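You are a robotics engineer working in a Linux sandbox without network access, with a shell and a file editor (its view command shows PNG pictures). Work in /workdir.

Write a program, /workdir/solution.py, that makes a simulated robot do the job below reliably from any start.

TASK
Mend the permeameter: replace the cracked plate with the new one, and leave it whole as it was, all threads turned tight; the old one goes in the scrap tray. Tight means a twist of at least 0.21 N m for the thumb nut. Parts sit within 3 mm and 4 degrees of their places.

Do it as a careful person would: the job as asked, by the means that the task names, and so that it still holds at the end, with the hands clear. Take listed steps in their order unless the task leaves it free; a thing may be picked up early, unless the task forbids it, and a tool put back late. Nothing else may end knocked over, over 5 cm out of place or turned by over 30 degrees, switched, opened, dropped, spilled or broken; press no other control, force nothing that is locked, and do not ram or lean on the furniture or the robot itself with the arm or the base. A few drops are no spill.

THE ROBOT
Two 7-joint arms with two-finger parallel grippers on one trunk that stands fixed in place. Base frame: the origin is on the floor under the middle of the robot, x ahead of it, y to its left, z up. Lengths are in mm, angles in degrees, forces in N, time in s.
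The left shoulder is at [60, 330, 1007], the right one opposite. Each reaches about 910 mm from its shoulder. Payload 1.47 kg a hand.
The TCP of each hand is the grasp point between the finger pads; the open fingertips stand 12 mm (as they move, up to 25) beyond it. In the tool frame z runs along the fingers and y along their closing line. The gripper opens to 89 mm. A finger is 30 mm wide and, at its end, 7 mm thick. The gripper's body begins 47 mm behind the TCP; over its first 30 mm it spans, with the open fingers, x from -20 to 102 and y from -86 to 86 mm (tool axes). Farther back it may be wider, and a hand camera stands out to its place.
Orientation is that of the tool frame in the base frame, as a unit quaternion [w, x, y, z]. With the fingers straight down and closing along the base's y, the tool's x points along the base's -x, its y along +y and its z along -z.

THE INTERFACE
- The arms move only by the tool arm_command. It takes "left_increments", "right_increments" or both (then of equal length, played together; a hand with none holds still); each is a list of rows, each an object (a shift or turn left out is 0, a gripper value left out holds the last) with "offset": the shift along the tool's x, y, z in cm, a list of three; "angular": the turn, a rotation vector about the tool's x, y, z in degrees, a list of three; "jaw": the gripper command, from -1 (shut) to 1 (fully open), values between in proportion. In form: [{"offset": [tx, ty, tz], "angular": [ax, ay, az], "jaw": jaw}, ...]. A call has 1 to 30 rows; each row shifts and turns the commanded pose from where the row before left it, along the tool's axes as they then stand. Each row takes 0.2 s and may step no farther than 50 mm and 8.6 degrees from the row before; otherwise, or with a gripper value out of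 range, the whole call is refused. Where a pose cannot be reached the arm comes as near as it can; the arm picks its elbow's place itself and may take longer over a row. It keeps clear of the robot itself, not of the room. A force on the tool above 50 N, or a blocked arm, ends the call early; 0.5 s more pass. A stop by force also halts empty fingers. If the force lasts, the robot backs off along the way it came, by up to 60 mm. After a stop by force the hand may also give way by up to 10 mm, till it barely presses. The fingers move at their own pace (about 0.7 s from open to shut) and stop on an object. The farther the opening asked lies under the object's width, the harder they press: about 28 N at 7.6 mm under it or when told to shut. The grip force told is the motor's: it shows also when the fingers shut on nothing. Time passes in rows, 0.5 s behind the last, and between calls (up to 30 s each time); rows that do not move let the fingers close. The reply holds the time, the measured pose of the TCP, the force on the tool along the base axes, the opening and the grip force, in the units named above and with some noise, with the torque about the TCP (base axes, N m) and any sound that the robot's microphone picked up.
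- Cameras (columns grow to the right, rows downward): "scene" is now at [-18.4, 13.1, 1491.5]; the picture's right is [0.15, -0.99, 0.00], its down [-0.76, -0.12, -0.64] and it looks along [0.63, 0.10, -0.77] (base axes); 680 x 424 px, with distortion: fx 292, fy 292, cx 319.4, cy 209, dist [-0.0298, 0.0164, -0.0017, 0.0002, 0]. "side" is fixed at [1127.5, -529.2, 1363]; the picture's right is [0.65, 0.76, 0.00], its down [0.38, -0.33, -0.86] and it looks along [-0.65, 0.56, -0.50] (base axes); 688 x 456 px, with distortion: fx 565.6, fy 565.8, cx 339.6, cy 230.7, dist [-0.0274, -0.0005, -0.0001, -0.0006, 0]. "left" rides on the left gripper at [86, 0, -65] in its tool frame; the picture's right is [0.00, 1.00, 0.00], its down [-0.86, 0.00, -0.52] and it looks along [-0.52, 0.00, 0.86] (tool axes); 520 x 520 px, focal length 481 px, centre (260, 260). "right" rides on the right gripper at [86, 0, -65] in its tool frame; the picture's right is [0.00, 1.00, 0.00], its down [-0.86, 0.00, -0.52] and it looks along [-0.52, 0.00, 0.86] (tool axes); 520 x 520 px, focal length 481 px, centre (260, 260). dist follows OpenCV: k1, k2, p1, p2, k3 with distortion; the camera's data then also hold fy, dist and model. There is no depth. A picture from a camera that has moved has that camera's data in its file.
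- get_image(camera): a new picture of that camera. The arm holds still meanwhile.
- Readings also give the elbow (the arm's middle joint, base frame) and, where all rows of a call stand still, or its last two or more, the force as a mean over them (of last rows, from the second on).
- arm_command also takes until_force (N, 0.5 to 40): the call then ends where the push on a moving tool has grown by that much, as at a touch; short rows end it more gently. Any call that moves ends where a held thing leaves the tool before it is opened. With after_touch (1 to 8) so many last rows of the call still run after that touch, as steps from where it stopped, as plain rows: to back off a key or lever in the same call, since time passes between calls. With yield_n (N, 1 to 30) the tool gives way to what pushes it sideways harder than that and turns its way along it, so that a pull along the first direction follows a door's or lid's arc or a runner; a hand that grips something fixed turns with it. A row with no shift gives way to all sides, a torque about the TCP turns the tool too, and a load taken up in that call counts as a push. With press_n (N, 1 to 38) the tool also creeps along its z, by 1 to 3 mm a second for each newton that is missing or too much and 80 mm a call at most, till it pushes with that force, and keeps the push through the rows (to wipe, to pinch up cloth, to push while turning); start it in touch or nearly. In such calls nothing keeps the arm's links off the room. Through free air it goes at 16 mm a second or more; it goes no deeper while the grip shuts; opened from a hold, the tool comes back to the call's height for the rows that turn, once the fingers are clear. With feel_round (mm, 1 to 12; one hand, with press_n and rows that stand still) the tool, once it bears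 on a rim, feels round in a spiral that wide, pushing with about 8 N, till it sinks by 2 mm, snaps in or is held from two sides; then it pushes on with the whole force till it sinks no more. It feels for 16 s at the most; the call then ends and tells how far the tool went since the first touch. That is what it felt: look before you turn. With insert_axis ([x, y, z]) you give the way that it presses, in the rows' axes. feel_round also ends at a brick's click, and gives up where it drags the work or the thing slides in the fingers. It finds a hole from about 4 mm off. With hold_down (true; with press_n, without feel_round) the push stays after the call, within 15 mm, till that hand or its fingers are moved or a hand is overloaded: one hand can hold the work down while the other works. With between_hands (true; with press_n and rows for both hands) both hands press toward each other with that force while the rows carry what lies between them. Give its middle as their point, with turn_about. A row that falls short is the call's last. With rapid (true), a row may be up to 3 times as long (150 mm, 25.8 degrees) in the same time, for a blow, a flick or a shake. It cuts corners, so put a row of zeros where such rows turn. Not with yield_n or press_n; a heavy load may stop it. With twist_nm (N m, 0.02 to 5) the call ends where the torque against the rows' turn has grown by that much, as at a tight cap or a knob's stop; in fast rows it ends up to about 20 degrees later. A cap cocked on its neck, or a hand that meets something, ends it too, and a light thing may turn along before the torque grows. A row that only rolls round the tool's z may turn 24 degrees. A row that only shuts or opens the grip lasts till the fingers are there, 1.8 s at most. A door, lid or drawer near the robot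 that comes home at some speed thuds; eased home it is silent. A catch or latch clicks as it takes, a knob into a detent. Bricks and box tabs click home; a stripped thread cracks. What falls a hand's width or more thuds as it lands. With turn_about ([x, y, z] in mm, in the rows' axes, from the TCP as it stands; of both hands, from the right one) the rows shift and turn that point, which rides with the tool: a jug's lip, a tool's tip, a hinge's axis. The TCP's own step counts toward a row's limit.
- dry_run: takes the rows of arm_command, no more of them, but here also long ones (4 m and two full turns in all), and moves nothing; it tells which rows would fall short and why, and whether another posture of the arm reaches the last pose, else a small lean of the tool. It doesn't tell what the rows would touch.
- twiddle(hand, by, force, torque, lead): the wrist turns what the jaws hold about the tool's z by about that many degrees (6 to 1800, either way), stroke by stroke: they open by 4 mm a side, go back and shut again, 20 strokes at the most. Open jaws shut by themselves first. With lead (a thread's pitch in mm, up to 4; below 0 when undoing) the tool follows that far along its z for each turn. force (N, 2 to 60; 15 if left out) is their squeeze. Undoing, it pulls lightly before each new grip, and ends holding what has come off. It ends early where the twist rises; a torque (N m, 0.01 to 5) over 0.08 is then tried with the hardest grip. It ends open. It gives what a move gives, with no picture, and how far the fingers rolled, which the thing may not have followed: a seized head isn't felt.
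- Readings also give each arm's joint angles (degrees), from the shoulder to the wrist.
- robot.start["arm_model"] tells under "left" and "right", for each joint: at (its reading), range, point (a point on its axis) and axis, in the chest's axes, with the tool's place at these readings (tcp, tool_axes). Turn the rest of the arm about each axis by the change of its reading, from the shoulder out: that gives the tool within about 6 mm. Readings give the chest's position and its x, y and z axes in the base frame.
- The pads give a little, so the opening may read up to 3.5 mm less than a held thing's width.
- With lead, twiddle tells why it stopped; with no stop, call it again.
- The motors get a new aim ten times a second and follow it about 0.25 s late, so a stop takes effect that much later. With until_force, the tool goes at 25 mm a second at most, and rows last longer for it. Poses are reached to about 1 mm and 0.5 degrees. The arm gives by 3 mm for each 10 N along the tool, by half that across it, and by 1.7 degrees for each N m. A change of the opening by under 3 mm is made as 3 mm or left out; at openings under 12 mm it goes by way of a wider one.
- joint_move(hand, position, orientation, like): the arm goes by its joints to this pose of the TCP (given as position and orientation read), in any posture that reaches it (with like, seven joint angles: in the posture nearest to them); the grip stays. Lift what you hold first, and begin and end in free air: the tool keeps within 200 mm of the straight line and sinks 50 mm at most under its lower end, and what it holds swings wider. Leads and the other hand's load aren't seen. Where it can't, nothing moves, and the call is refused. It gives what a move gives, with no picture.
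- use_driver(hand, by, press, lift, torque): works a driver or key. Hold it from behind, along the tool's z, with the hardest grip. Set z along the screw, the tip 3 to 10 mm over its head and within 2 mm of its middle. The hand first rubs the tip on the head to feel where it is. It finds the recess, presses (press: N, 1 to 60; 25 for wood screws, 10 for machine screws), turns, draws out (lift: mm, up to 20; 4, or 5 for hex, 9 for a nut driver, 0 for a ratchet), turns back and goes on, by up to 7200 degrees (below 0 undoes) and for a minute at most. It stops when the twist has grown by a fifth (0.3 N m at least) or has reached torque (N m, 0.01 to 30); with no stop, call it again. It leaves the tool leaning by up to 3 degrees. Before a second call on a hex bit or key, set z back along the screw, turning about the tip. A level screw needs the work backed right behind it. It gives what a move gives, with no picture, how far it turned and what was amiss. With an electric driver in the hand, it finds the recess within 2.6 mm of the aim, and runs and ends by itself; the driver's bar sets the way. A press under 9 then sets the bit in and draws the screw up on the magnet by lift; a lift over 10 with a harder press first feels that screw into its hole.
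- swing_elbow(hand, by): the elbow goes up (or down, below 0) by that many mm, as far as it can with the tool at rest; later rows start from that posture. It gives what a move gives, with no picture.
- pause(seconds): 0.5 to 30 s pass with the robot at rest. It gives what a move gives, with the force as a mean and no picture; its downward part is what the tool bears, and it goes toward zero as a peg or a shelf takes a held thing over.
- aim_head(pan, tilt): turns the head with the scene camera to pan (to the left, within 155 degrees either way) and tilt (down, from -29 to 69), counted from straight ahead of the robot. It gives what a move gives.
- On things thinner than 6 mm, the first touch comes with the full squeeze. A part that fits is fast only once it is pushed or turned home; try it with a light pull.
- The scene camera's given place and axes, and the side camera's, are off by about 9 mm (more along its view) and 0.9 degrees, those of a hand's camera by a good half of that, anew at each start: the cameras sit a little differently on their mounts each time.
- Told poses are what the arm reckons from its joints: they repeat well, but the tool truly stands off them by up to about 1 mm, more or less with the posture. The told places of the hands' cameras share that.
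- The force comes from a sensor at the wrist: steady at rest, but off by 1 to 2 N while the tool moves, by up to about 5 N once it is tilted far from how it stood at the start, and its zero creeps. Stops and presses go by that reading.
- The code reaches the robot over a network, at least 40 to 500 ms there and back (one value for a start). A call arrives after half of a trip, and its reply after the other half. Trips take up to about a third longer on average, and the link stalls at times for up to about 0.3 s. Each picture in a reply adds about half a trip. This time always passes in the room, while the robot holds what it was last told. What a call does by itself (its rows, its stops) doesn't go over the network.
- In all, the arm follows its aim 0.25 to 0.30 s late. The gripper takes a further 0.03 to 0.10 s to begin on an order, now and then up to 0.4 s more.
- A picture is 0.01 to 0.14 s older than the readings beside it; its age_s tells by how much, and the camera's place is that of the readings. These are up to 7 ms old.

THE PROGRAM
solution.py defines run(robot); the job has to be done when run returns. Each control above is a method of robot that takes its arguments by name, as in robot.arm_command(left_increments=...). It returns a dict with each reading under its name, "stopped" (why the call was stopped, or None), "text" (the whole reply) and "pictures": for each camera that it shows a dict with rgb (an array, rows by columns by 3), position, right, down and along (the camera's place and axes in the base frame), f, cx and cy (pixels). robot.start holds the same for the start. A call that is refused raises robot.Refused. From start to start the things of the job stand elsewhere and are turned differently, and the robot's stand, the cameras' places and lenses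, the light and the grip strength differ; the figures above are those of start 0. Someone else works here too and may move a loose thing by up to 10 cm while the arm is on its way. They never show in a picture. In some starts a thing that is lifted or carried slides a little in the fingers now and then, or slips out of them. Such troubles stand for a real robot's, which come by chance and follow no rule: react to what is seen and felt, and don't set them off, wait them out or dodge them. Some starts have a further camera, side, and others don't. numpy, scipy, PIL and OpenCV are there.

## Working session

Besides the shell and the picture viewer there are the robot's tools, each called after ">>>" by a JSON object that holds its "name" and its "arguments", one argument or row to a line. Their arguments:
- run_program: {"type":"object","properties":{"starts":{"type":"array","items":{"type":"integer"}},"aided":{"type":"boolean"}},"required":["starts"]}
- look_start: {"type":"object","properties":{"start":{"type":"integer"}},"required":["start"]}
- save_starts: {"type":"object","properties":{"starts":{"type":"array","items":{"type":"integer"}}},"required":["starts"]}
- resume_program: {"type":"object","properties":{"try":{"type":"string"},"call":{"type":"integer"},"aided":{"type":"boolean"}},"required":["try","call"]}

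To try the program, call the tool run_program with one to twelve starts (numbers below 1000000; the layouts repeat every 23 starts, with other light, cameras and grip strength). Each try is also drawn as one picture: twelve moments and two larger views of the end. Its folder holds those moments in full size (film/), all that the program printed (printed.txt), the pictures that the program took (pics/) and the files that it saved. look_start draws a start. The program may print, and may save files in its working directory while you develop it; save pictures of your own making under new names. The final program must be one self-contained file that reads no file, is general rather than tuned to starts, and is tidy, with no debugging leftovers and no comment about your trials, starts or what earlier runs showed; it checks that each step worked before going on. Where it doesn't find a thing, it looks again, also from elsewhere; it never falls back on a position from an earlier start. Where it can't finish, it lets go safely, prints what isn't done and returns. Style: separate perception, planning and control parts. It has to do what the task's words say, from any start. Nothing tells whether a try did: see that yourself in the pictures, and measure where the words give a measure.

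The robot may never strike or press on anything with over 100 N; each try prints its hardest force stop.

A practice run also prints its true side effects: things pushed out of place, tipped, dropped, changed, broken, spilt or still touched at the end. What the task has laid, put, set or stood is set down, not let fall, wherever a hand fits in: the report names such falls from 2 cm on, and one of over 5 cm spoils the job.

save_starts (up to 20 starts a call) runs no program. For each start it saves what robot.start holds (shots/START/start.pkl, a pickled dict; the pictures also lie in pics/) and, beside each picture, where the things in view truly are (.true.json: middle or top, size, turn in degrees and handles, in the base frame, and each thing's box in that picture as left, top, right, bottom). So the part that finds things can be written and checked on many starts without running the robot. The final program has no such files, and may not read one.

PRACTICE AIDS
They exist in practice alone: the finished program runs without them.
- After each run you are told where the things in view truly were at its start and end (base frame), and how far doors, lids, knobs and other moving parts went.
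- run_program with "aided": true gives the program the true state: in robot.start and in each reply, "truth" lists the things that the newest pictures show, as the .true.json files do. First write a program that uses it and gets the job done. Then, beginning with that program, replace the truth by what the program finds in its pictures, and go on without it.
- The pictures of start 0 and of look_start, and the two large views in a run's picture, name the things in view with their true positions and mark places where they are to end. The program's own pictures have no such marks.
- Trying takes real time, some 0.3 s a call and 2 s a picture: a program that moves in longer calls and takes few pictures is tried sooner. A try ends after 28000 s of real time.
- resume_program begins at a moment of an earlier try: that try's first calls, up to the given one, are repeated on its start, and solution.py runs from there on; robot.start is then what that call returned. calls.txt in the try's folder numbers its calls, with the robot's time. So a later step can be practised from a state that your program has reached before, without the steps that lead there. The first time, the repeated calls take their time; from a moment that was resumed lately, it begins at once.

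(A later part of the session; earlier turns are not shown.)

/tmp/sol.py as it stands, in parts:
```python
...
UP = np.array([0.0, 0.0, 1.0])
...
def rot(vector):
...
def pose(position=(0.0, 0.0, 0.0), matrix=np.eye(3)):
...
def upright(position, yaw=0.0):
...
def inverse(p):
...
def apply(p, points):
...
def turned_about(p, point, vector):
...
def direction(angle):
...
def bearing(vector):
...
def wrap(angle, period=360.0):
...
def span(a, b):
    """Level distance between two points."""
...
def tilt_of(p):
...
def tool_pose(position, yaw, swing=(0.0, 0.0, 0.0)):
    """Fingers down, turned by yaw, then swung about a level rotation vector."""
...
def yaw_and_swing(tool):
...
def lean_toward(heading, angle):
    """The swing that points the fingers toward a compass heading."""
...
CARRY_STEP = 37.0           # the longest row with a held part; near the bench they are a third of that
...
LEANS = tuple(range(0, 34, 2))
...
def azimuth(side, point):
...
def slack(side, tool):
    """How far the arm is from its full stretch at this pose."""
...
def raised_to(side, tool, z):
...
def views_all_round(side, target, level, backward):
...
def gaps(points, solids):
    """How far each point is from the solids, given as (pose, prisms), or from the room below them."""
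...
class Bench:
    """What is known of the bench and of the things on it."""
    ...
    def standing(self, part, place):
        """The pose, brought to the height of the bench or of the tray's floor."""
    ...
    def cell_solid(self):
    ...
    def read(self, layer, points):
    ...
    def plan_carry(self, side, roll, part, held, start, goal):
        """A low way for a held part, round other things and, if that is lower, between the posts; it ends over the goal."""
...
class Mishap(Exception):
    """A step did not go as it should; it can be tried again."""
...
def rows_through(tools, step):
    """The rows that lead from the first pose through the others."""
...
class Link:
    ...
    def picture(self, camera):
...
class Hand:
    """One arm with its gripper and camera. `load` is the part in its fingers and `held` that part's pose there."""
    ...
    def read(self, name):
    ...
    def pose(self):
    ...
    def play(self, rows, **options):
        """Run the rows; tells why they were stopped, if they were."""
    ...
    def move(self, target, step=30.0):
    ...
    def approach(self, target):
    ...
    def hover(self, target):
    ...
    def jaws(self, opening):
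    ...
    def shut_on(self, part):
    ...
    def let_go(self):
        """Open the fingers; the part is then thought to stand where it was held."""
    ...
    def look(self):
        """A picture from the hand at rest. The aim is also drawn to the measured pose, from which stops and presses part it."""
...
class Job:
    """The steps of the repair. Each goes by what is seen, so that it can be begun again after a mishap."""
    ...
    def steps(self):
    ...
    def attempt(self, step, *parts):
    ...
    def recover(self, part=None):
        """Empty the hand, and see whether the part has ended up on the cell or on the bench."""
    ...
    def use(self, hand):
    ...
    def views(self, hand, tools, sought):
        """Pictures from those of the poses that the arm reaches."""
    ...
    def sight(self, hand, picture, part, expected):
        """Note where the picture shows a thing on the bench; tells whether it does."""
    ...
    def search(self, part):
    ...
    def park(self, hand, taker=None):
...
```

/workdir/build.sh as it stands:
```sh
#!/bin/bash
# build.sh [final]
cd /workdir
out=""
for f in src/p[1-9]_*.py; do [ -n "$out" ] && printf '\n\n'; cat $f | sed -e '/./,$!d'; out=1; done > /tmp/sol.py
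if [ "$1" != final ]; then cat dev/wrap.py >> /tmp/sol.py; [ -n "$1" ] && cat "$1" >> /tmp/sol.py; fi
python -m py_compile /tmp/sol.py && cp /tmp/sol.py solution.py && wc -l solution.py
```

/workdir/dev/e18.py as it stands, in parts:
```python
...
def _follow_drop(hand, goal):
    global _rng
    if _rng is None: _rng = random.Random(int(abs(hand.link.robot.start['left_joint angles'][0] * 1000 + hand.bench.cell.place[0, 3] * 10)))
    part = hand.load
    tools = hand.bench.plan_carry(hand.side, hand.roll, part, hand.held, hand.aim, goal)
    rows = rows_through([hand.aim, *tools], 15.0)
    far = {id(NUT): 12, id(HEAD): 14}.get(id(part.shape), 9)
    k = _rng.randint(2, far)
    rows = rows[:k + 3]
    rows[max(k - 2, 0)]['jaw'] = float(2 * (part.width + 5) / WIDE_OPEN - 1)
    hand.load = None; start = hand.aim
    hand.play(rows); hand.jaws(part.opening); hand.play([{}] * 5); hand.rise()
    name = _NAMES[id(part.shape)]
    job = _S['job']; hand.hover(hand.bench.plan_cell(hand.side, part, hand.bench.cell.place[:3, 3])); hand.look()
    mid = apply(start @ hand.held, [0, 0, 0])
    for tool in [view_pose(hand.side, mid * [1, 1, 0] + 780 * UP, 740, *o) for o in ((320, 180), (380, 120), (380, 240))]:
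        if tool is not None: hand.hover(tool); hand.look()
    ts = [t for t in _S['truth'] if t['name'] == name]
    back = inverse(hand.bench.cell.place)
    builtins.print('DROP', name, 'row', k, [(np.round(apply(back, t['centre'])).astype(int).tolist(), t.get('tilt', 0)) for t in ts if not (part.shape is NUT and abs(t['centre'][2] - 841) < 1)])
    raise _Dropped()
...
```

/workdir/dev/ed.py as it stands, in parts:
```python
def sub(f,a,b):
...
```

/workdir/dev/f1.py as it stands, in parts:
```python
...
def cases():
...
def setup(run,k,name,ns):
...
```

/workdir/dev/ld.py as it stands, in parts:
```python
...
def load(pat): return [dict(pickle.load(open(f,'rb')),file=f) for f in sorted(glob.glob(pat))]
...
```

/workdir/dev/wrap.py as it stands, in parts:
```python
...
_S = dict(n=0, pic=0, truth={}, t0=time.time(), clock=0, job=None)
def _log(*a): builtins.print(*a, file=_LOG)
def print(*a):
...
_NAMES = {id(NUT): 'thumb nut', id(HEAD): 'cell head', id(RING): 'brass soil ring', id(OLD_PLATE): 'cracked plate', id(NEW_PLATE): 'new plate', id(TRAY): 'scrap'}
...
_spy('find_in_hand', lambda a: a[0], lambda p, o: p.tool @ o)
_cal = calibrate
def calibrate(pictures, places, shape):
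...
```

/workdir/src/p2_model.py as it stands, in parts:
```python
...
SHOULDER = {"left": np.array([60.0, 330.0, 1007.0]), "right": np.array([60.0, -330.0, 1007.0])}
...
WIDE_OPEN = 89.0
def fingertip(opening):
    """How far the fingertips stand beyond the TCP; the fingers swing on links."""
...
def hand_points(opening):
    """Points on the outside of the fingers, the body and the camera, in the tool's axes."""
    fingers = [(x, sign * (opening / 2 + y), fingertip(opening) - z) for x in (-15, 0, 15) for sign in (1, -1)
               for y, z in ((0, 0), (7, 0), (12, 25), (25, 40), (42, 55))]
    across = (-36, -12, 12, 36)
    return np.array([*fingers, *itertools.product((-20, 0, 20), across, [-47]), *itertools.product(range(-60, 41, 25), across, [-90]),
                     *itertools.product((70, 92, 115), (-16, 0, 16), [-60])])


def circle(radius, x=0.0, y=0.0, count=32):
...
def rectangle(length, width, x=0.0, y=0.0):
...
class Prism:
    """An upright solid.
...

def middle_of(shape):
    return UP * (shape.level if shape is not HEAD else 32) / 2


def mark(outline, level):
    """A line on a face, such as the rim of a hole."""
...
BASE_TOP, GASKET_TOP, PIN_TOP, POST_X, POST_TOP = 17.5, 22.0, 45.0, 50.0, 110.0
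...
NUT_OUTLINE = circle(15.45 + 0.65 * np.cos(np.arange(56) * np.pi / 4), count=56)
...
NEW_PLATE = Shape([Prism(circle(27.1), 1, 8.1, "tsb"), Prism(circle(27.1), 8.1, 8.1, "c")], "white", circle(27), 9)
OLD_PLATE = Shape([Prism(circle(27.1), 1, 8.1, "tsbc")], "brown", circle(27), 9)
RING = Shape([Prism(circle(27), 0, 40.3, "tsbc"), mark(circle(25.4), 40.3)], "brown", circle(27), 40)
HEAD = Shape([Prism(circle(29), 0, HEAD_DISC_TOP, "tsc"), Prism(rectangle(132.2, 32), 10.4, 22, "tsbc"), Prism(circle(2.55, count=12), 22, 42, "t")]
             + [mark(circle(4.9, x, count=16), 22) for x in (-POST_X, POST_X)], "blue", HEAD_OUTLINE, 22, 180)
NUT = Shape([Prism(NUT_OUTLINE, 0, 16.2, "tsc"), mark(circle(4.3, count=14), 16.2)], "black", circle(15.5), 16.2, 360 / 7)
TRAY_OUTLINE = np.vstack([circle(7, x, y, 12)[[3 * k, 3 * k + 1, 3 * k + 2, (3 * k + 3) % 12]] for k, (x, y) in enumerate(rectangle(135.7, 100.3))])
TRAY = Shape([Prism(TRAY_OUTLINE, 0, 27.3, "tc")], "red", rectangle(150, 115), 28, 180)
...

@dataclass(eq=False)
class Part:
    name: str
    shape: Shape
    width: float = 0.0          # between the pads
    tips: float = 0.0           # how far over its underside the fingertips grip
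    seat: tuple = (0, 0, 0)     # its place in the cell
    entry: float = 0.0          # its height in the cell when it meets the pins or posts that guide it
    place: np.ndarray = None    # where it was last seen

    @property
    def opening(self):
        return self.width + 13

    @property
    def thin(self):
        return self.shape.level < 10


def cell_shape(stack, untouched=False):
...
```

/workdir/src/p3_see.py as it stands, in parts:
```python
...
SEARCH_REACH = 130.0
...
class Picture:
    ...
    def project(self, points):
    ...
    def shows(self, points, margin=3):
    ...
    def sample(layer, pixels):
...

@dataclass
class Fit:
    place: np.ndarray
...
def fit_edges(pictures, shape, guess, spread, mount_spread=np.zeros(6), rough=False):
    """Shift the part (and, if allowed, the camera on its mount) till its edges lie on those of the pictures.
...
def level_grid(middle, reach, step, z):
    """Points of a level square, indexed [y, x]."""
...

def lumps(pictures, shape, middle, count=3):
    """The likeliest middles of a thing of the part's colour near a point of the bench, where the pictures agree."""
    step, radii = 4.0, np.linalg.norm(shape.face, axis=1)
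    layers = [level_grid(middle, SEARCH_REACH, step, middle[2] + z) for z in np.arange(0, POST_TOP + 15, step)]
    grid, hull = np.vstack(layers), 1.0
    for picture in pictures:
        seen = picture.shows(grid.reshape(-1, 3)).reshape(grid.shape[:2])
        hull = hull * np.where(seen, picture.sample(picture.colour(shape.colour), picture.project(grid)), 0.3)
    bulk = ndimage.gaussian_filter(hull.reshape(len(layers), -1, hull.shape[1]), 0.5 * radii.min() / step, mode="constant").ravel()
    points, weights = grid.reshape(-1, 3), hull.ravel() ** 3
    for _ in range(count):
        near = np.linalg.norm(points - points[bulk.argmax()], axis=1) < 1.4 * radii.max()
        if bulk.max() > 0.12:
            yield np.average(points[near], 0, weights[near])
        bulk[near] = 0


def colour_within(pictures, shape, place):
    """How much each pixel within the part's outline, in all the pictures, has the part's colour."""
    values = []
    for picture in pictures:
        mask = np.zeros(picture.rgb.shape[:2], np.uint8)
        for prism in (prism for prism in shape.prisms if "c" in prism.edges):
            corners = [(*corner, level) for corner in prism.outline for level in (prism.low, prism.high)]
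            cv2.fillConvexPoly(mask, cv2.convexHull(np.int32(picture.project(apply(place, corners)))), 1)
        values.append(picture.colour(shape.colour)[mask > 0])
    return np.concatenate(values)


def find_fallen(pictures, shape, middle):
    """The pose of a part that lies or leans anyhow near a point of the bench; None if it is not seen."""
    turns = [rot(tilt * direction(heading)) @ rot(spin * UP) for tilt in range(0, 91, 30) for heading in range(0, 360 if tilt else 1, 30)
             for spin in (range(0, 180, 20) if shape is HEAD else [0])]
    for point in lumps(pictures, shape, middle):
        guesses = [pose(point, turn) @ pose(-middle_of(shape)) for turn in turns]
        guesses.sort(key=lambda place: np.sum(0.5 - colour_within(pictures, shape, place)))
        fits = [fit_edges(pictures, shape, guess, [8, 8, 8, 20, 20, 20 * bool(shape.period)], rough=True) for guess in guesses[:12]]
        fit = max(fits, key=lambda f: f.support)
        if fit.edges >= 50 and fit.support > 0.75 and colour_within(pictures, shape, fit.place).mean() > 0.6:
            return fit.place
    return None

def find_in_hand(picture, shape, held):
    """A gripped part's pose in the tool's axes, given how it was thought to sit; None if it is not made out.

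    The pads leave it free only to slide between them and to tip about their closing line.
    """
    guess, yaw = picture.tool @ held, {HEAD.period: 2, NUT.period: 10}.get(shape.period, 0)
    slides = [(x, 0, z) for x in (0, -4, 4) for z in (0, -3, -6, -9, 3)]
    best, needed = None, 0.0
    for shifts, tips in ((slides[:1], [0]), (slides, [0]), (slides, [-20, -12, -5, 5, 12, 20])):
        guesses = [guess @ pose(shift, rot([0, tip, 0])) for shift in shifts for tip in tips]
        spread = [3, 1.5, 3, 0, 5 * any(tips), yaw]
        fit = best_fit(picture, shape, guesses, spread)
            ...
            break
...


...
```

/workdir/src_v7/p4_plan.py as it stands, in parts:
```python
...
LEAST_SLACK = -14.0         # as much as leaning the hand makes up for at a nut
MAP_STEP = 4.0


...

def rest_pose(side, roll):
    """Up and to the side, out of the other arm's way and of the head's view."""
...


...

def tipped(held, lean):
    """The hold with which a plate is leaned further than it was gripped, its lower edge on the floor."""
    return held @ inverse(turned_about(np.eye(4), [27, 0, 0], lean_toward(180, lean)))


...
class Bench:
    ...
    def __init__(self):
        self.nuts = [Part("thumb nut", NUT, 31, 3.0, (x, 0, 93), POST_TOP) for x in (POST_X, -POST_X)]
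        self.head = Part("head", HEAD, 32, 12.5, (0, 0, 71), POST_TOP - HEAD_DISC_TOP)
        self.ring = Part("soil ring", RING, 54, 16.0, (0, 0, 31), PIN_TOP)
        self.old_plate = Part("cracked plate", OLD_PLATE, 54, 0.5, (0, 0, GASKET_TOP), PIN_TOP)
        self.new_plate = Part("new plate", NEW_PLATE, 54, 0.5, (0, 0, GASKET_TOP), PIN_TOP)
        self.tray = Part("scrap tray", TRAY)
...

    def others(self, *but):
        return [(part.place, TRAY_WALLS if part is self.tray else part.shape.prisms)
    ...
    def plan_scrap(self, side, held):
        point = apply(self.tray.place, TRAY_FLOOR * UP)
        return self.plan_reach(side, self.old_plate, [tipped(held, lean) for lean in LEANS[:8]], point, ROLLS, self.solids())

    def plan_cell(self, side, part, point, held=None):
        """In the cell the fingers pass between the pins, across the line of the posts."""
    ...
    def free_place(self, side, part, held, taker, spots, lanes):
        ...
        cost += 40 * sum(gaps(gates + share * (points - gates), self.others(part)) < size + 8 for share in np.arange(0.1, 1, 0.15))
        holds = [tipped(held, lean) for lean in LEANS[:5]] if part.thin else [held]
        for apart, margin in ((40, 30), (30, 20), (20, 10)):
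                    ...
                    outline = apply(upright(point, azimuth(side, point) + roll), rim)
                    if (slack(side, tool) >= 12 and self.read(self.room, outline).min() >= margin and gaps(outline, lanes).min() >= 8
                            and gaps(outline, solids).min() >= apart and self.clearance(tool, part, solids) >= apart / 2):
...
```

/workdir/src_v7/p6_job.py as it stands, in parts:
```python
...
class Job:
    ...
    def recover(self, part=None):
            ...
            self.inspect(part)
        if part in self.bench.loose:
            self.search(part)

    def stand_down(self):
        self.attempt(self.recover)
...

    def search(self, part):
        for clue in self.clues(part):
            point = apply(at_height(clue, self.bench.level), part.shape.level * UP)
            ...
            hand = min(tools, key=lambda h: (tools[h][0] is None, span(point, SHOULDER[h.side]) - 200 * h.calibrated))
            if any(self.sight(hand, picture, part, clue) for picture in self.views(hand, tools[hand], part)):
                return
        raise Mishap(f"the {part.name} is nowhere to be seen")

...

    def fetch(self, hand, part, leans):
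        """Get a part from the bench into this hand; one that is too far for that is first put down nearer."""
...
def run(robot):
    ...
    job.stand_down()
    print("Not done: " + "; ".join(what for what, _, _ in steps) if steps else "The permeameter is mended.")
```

```bash
cd /workdir && python - <<'E'
exec(open('/workdir/dev/ed.py').read())
# ---- models
sub('p2','''def middle_of(shape):
    return UP * (shape.level if shape is not HEAD else 32) / 2


''','')
sub('p2','''    """Points on the outside of the fingers, the body and the camera, in the tool's axes."""
    fingers = [(x, sign * (opening / 2 + y), fingertip(opening) - z) for x in (-15, 0, 15) for sign in (1, -1)
               for y, z in ((0, 0), (7, 0), (12, 25), (25, 40), (42, 55))]
    across = (-36, -12, 12, 36)
    return np.array([*fingers, *itertools.product((-20, 0, 20), across, [-47]), *itertools.product(range(-60, 41, 25), across, [-90]),
                     *itertools.product((70, 92, 115), (-16, 0, 16), [-60])])
''','''    """Points on the outside of the fingers, the body, the camera and the wrist, in the tool's axes."""
    fingers = [(x, sign * (opening / 2 + y), fingertip(opening) - z) for x in range(-15, 16, 6) for sign in (1, -1)
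               for y, z in ((0, 0), (7, 0), (12, 25), (18, 32), (25, 40), (33, 47), (42, 55))]
    across = (-36, -12, 12, 36)
    return np.array([*fingers, *itertools.product((-20, 0, 20), across, [-47]), *itertools.product(range(-60, 41, 25), across, [-90]),
                     *itertools.product((70, 92, 115), (-16, 0, 16), [-60]), *itertools.product((-50, 0, 50), (-50, 0, 50), [-160]),
                     *itertools.product((-120, -60, 0, 50), (-55, 0, 55), [-230])])
''')
sub('p2','''TRAY_OUTLINE = ''','''NUT_WITH_HUB = Shape([Prism(NUT_OUTLINE, 5.4, 16.2, "tsbc"), Prism(circle(8, count=16), 0, 5.4, "sbc"), NUT.prisms[1]],
                     "black", NUT.face, NUT.level, NUT.period)
TRAY_OUTLINE = ''')
sub('p2','''    tips: float = 0.0           # how far over its underside the fingertips grip
''','''    tips: float = 0.0           # how far over its underside the fingertips grip
    waist: float = 0.0          # how far over its underside the middle of what they grip is
''')
sub('p2','''    @property
    def thin(self):
        return self.shape.level < 10
''','''    @property
    def thin(self):
        return self.shape.level < 10

    @property
    def all_round(self):
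        """Its shape as seen from any side; an upright nut hides the hub that it stands on."""
        return NUT_WITH_HUB if self.shape is NUT else self.shape
''')
sub('p4','Part("thumb nut", NUT, 31, 3.0, (x','Part("thumb nut", NUT, 31, 3.0, 11.0, (x')
sub('p4','HEAD, 32, 12.5, (0','HEAD, 32, 12.5, 16.0, (0')
sub('p4','RING, 54, 16.0, (0','RING, 54, 16.0, 20.0, (0')
sub('p4','OLD_PLATE, 54, 0.5, (0','OLD_PLATE, 54, 0.5, 4.5, (0')
sub('p4','NEW_PLATE, 54, 0.5, (0','NEW_PLATE, 54, 0.5, 4.5, (0')
# ---- perception
s=open('/workdir/src/p3_see.py').read()
a=s.index('def lumps');b=s.index('def find_in_hand(')
s=s[:a]+'''def lumps(pictures, shape, middle, count=3):
    """The likeliest middles of something of the part's colour near a point of the bench, where the pictures agree."""
    step, radii = 4.0, np.linalg.norm(shape.face, axis=1)
    grid = np.stack([level_grid(middle, SEARCH_REACH, step, middle[2] + z) for z in np.arange(2, POST_TOP + 15, step)])
    points = grid.reshape(-1, 3)
    colours = np.array([picture.sample(picture.colour(shape.colour), picture.project(np.vstack(grid))).ravel() for picture in pictures])
    likely, hull = np.sum(colours > 0.5, 0) >= 3, np.zeros(len(points))
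    seen = np.array([picture.shows(points[likely]) for picture in pictures])
    hull[likely] = (np.sum(colours[:, likely] * seen, 0) / np.maximum(seen.sum(0), 3)) ** 4
    bulk = ndimage.gaussian_filter(hull.reshape(grid.shape[:3]), 0.4 * radii.min() / step, mode="constant").ravel()
    for _ in range(count):
        near = np.linalg.norm(points - points[bulk.argmax()], axis=1) < 1.4 * radii.max()
        if bulk.max() > 0.15:
            yield np.average(points[near], 0, hull[near] ** 2)
        bulk[near] = 0


def colour_within(picture, shape, place):
    """How much each pixel within the part's outline has the part's colour."""
    mask = np.zeros(picture.rgb.shape[:2], np.uint8)
    for prism in (prism for prism in shape.prisms if "c" in prism.edges):
        corners = [(*corner, level) for corner in prism.outline for level in (prism.low, prism.high)]
        cv2.fillConvexPoly(mask, cv2.convexHull(np.int32(picture.project(apply(place, corners)))), 1)
    return picture.colour(shape.colour)[mask > 0]


def find_fallen(pictures, part, middle):
    """The pose of a part that stands, lies or leans near a point of the bench; None if it is not made out."""
    shape = part.all_round
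    turns = [rot(tilt * direction(heading)) @ rot(spin * UP) for tilt in range(0, 91, 30) for heading in range(0, 360 if tilt else 1, 30)
             for spin in (range(0, 180, 20) if shape is HEAD else [0])]
    for point in lumps(pictures, shape, middle):
        clear = [picture for picture in pictures if picture.shows(point[None], 15)[0]]
        if len(clear) < 2:
            continue
        guesses = [pose(point, turn) @ pose(-part.waist * UP) for turn in turns]
        guesses.sort(key=lambda place: sum(np.sum(0.5 - colour_within(picture, shape, place)) for picture in clear))
        fits = [fit_edges(clear, shape, guess, [8, 8, 8, 20, 20, 20 * bool(shape.period)], rough=True) for guess in guesses[:12]]
        fit = max(fits, key=lambda f: f.support)
        colour = np.concatenate([colour_within(picture, shape, fit.place) for picture in clear])
        if fit.edges >= 80 and fit.support > 0.75 and colour.mean() > 0.55:
            return fit.place
    return None


'''+s[b:]
open('/workdir/src/p3_see.py','w').write(s)
# ---- planning
sub('p4','''def tipped(held, lean):
    """The hold with which a plate is leaned further than it was gripped, its lower edge on the floor."""
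    return held @ inverse(turned_about(np.eye(4), [27, 0, 0], lean_toward(180, lean)))
''','''def waist_hold(part, lean, aside, depth):
    """The hold with the fingers leaning by any angle, their tips this far beyond the part's waist."""
    return pose([-aside, 0, fingertip(part.width) - depth], tool_pose((0, 0, 0), 0.0, lean_toward(180, lean))[:3, :3].T) @ pose(-part.waist * UP)


def tipped(part, held, lean):
    """The hold with which a part is leaned more or less than it was gripped, its lowest edge on the floor."""
    foot = min(part.all_round.prisms, key=lambda prism: prism.low).outline[:, 0].max()
    return held @ inverse(turned_about(np.eye(4), [np.copysign(foot, lean), 0, 0], lean_toward(180, lean)))
''')
sub('p4','[tipped(held, lean) for lean in LEANS[:8]]','[tipped(self.old_plate, held, lean) for lean in LEANS[:8]]')
sub('p4','[tipped(held, lean) for lean in LEANS[:5]]','[tipped(part, held, lean) for lean in LEANS[:5]]')
sub('p4','''                    if (slack(side, tool) >= 12 and''','''                    if (12 <= slack(side, tool) <= MOST_SLACK and''')
sub('p4','''MAP_STEP = 4.0
''','''MOST_SLACK = 350.0          # with more, the arm is cramped
MAP_STEP = 4.0
''')
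sub('p4','''    def others(self, *but):''','''    def stands(self, part, place):
        return tilt_of(place) < 6 and abs(place[2, 3] - self.standing(part, place)[2, 3]) < 4

    def others(self, *but):''')
sub('p4','''    def plan_cell(self, side''','''    def plan_rescue(self, side, part, place):
        """How to grip a part that lies or leans, and the hold with which to set it down; None if this hand can't.

        Where the hand would have to lean too far, the part is set down tipped, so little that it drops onto its foot.
        Should both its ends look alike, the top is taken to be the one that points away from where it fell.
        """
        places = [place]
        if part.shape not in (NUT, HEAD):
            places.append(turned_about(place, apply(place, part.waist * UP), 180 * place[:3, 0]))
        onward = UP + 0.5 * direction(bearing(apply(place, part.waist * UP) - part.place[:3, 3]))
        solids = [self.cell_solid(), (upright((0, 0, self.level)), [Prism(rectangle(4000, 4000), -1, 0)])] + self.others(part)
        spins, opened, shut = range(0, 360, 180 if part.shape is HEAD else 10), hand_points(part.opening), hand_points(part.width)
        for place in sorted(places, key=lambda p: -p[:3, 2] @ onward):
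            plans = []
            for lean, spin, aside, depth in itertools.product(range(0, 91, 15), spins, (0, 7, -7), (9, 5, 2)):
                held = waist_hold(part, lean, aside, depth)
                tool = place @ upright((0, 0, 0), spin) @ inverse(held)
                roll = (yaw_and_swing(tool)[0] - azimuth(side, tool[:3, 3])) % 360
                if tool[2, 2] > -0.72 or not 45 < roll < 315 or slack(side, tool) < 8 or slack(side, backed_off(tool)) < 0:
                    continue
                own = gaps(apply(tool, opened), [(place, part.shape.prisms)]).min()
                room = gaps(np.vstack([apply(tool, shut), apply(tool, opened), apply(backed_off(tool), opened)]), solids).min()
                if min(own, room) > 1.4:
                    merit = min(room, 5) + depth / 3 - abs(aside) / 7 - lean / 20 - tilt_of(tool) / 30 - abs(tool[2, 1]) * 3
                    plans.append((merit, tipped(part, held, -max(lean - 30, 0) / 2), tool))
            if plans:
                return max(plans, key=lambda plan: plan[0])[1:]
        return None

    def plan_cell(self, side''')
sub('p4','''def rest_pose(''','''def backed_off(tool):
    return tool @ pose(-35 * UP)


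def rest_pose(''')
sub('p2','''@dataclass
class Shape:''','''@dataclass(eq=False)
class Shape:''')
# ---- job
sub('p6','''        if part in self.bench.loose:
            self.search(part)

    def stand_down''','''        if part in self.bench.loose:
            self.retrieve(part)

    def stand_down''')
sub('p6','''    def search(self, part):
        for clue''','''    def search(self, part, dropped=False):
        """Note where a thing stands. One that may have been dropped is seen from all round; if it has fallen over, gives its pose."""
        for clue''')
sub('p6','''            if any(self.sight(hand, picture, part, clue) for picture in self.views(hand, tools[hand], part)):
                return
''','''            pictures = self.views(hand, tools[hand], part)
            if dropped:
                pictures = [*pictures, *self.views(hand, views_all_round(hand.side, point, self.bench.level, hand.roll > 180), part)]
                place = find_fallen(pictures, part, point - part.shape.level * UP) if pictures else None
                if place is not None and not self.bench.stands(part, place):
                    return place
            if any(self.sight(hand, picture, part, clue) for picture in pictures):
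                return None
''')
sub('p6','''    def fetch(self, hand''','''    def stand_up(self, part, place):
        """Grip a part as it lies or leans, and set it down upright."""
        plans = {hand: self.bench.plan_rescue(hand.side, part, place) for hand in (self.active, *self.hands.values())}
        hand = next((hand for hand, plan in plans.items() if plan), None)
        if hand is None:
            raise Mishap(f"the {part.name} has fallen where no hand can grip it")
        held, tool = plans[hand]
        self.use(hand).hover(backed_off(tool))
        hand.jaws(part.opening)
        hand.approach(backed_off(tool))
        hand.approach(tool)
        hand.shut_on(part)
        self.bench.loose.remove(part)
        hand.load, hand.held = part, held
        hand.move(raised_to(hand.side, tool, tool[2, 3] + 20), 4.0)
        self.park(hand, self.main)

    def retrieve(self, part):
        """Find a part after a mishap, and stand it up if need be."""
        for _ in range(4):
            place = self.search(part, dropped=True)
            if place is None:
                return
            print(f"  the {part.name} has fallen over")
            self.stand_up(part, place)
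        raise Mishap(f"the {part.name} does not stay upright")

    def fetch(self, hand''')
sub('/workdir/dev/wrap.py','_cal = calibrate','''_ff = find_fallen
def find_fallen(pictures, part, middle):
    t0 = time.time(); out = _ff(pictures, part, middle); name = _NAMES[id(part.shape)]; s = 'NONE'
    pickle.dump(([(p.n, [(pl, [(q.outline, q.low, q.high) for q in ps]) for pl, ps in p.screens]) for p in pictures], part.name, middle, out), open('f%03d.pkl' % pictures[-1].n, 'wb'))
    ts = [t for t in _S['truth'] or [] if t['name'] == name]
    if out is not None:
        c = apply(out, {'thumb nut': 8, 'cell head': 21}.get(name, part.waist) * UP); s = 'at %s tilt %.0f' % (c, np.degrees(np.arccos(out[2, 2])))
        if ts: t = min(ts, key=lambda t: span(t['centre'], c)); s += ' ERR %s ttilt %s' % (c - t['centre'], t['tilt'])
    else: s += ' truth %s middle %s' % ([(t['centre'], t['tilt']) for t in ts], middle)
    _log('      find_fallen #%d (%d pictures, %.0f s): %s %s' % (pictures[-1].n, len(pictures), time.time() - t0, name, s)); return out
_pr = Bench.plan_rescue
def _pr2(s, side, part, place):
    out = _pr(s, side, part, place)
    _log('      plan_rescue', side, None if out is None else 'tool tilt %.0f release lean %.0f swing %s' % (tilt_of(out[1]), tilt_of(out[0]), yaw_and_swing(out[1])[1])); return out
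Bench.plan_rescue = _pr2
_cal = calibrate''')
E
cat > dev/e19.py <<'E'

# drop experiment: each part is let fall once on its way from the cell; the job then has to recover. Ends after the disassembly.
import random
_rng = None; _dropped = set(); _carry = Hand.carry
_FAR = {id(NUT): (4, 8), id(HEAD): (3, 8), id(RING): (3, 8), id(OLD_PLATE): (3, 8), id(NEW_PLATE): (3, 8)}
def _follow_drop(hand, goal):
    global _rng
    if _rng is None: _rng = random.Random(int(abs(hand.link.robot.start['left_joint angles'][0] * 1000 + hand.bench.cell.place[0, 3] * 10)))
    part = hand.load
    if part in _dropped or (part is hand.bench.nuts[0]): return _carry(hand, goal)
    _dropped.add(part)
    tools = hand.bench.plan_carry(hand.side, hand.roll, part, hand.held, hand.aim, goal)
    rows = rows_through([hand.aim, *tools], CARRY_STEP)
    want = _rng.uniform(30, 62) if part.shape is not NUT else _rng.uniform(35, 110); p = hand.aim; k = 0
    for k, row in enumerate(rows):
        p = p @ pose(10 * np.array(row['offset']), rot(row['angular']))
        if span(p[:3, 3], hand.aim[:3, 3]) > want: break
    rows = rows[:k + 2]
    rows[max(k - 1, 0)]['jaw'] = float(2 * (part.width + 5) / WIDE_OPEN - 1)
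    hand.load = None
    hand.play(rows); hand.play([{}] * 3); hand.load = part; hand.let_go(); hand.look()
    back = inverse(hand.bench.cell.place); name = _NAMES[id(part.shape)]
    builtins.print('DROP', name, '%.0f' % want, [(np.round(apply(back, t['centre'])).astype(int).tolist(), t.get('tilt', 0)) for t in _S['truth'] if t['name'] == name][-1:])
    raise Mishap('dropped on purpose')
def _job_run(robot):
    job = _S['job'] = Job(robot); b = job.bench; Hand.carry = _follow_drop
    for what, step, parts in job.steps()[:7]:
        print(what)
        if not job.attempt(step, *parts): print('Not done', what); break
    job.stand_down()
    builtins.print('tilts', [(t['name'][:5], t['tilt']) for t in _S['truth'] if t.get('tilt')])
_run = _job_run
E
./build.sh dev/e19.py
cat > /tmp/t.py <<'E'
exec(open('/workdir/dev/f1.py').read().split("if __name__==")[0])
for run,k,name,ns in cases():
    pics,b,part=setup(run,k,name,ns)
    ts=[t for t in pics[-1].truth if t['name']==name and t['tilt'] and t['centre'][2]>700]
    if not ts: continue
    mid=np.r_[ts[0]['centre'][:2],b.level]+[20,20,0]
    t0=time.time();place=find_fallen(pics,part,mid);t1=time.time()
    b.grid,b.room,b.headroom=pickle.load(open(run+'/map.pkl','rb'))[:3]
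    s='NONE'
    if place is not None:
        part.place=b.cell.place;s='tilt %.0f'%np.degrees(np.arccos(place[2,2]))
        for side in SHOULDER:
            out=b.plan_rescue(side,part,place)
            s+=' | %s %s'%(side,None if out is None else 'tool tilt %.0f release %.0f waist %s'%(tilt_of(out[1]),tilt_of(out[0]),np.round(apply(inverse(out[1])@place,part.waist*UP)-[0,0,fingertip(part.width)])))
    print(run[-7:],k,name,ts[0]['tilt'],s,'%.1f %.1f s'%(t1-t0,time.time()-t1),flush=True)
E
timeout 500 python /tmp/t.py
```

```text
1918 solution.py
_start1 0 thumb nut 90 NONE 0.8 0.0 s
_start1 1 thumb nut 90 NONE 0.1 0.0 s
start10 2 cell head 22 tilt 22 | left None | right None 1.6 0.0 s
start10 3 brass soil ring 32 tilt 32 | left tool tilt 2 release 30 waist [-0. -0. -9.] | right tool tilt 13 release 38 waist [ 0. -0. -9.] 0.9 1.0 s
start11 0 thumb nut 90 NONE 0.1 0.0 s
start11 1 thumb nut 90 NONE 0.1 0.0 s
start11 2 cell head 35 tilt 34 | left tool tilt 34 release 0 waist [-0. -0. -5.] | right None 1.6 0.1 s
start11 3 brass soil ring 41 tilt 41 | left tool tilt 26 release 15 waist [ 0.  0. -9.] | right tool tilt 19 release 45 waist [ 0.  0. -9.] 0.8 0.9 s
_start4 1 thumb nut 90 NONE 0.1 0.0 s
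_start4 3 brass soil ring 39 tilt 39 | left tool tilt 39 release 0 waist [ 0. -0. -9.] | right tool tilt 39 release 0 waist [ 0. -0. -9.] 0.9 1.6 s
_start6 0 thumb nut 90 NONE 1.1 0.0 s
_start6 1 thumb nut 90 NONE 0.0 0.0 s
_start6 2 cell head 129 NONE 1.5 0.0 s
_start6 3 brass soil ring 180 tilt 0 | left tool tilt 0 release 0 waist [ 0. -0. -9.] | right None 0.9 1.6 s
_start7 1 thumb nut 40 NONE 1.1 0.0 s
_start7 3 brass soil ring 90 tilt 90 | left tool tilt 18 release 53 waist [-0.  0. -9.] | right tool tilt 30 release 60 waist [-0. -0. -2.] 0.9 0.6 s
_start7 4 cracked plate 30 tilt 29 | left tool tilt 29 release 0 waist [-0. -0. -2.] | right tool tilt 17 release 30 waist [-7.  0. -2.] 1.2 1.3 s
_start8 0 thumb nut 90 NONE 2.5 0.0 s
_start8 1 thumb nut 90 tilt 1 | left tool tilt 1 release 0 waist [-7. -0. -5.] | right tool tilt 16 release 15 waist [-7.  0. -2.] 2.0 1.4 s
_start8 2 cell head 25 tilt 25 | left None | right None 1.6 0.0 s
```

```bash
cd /workdir && ./build.sh dev/e19.py
```

```text
1918 solution.py
```

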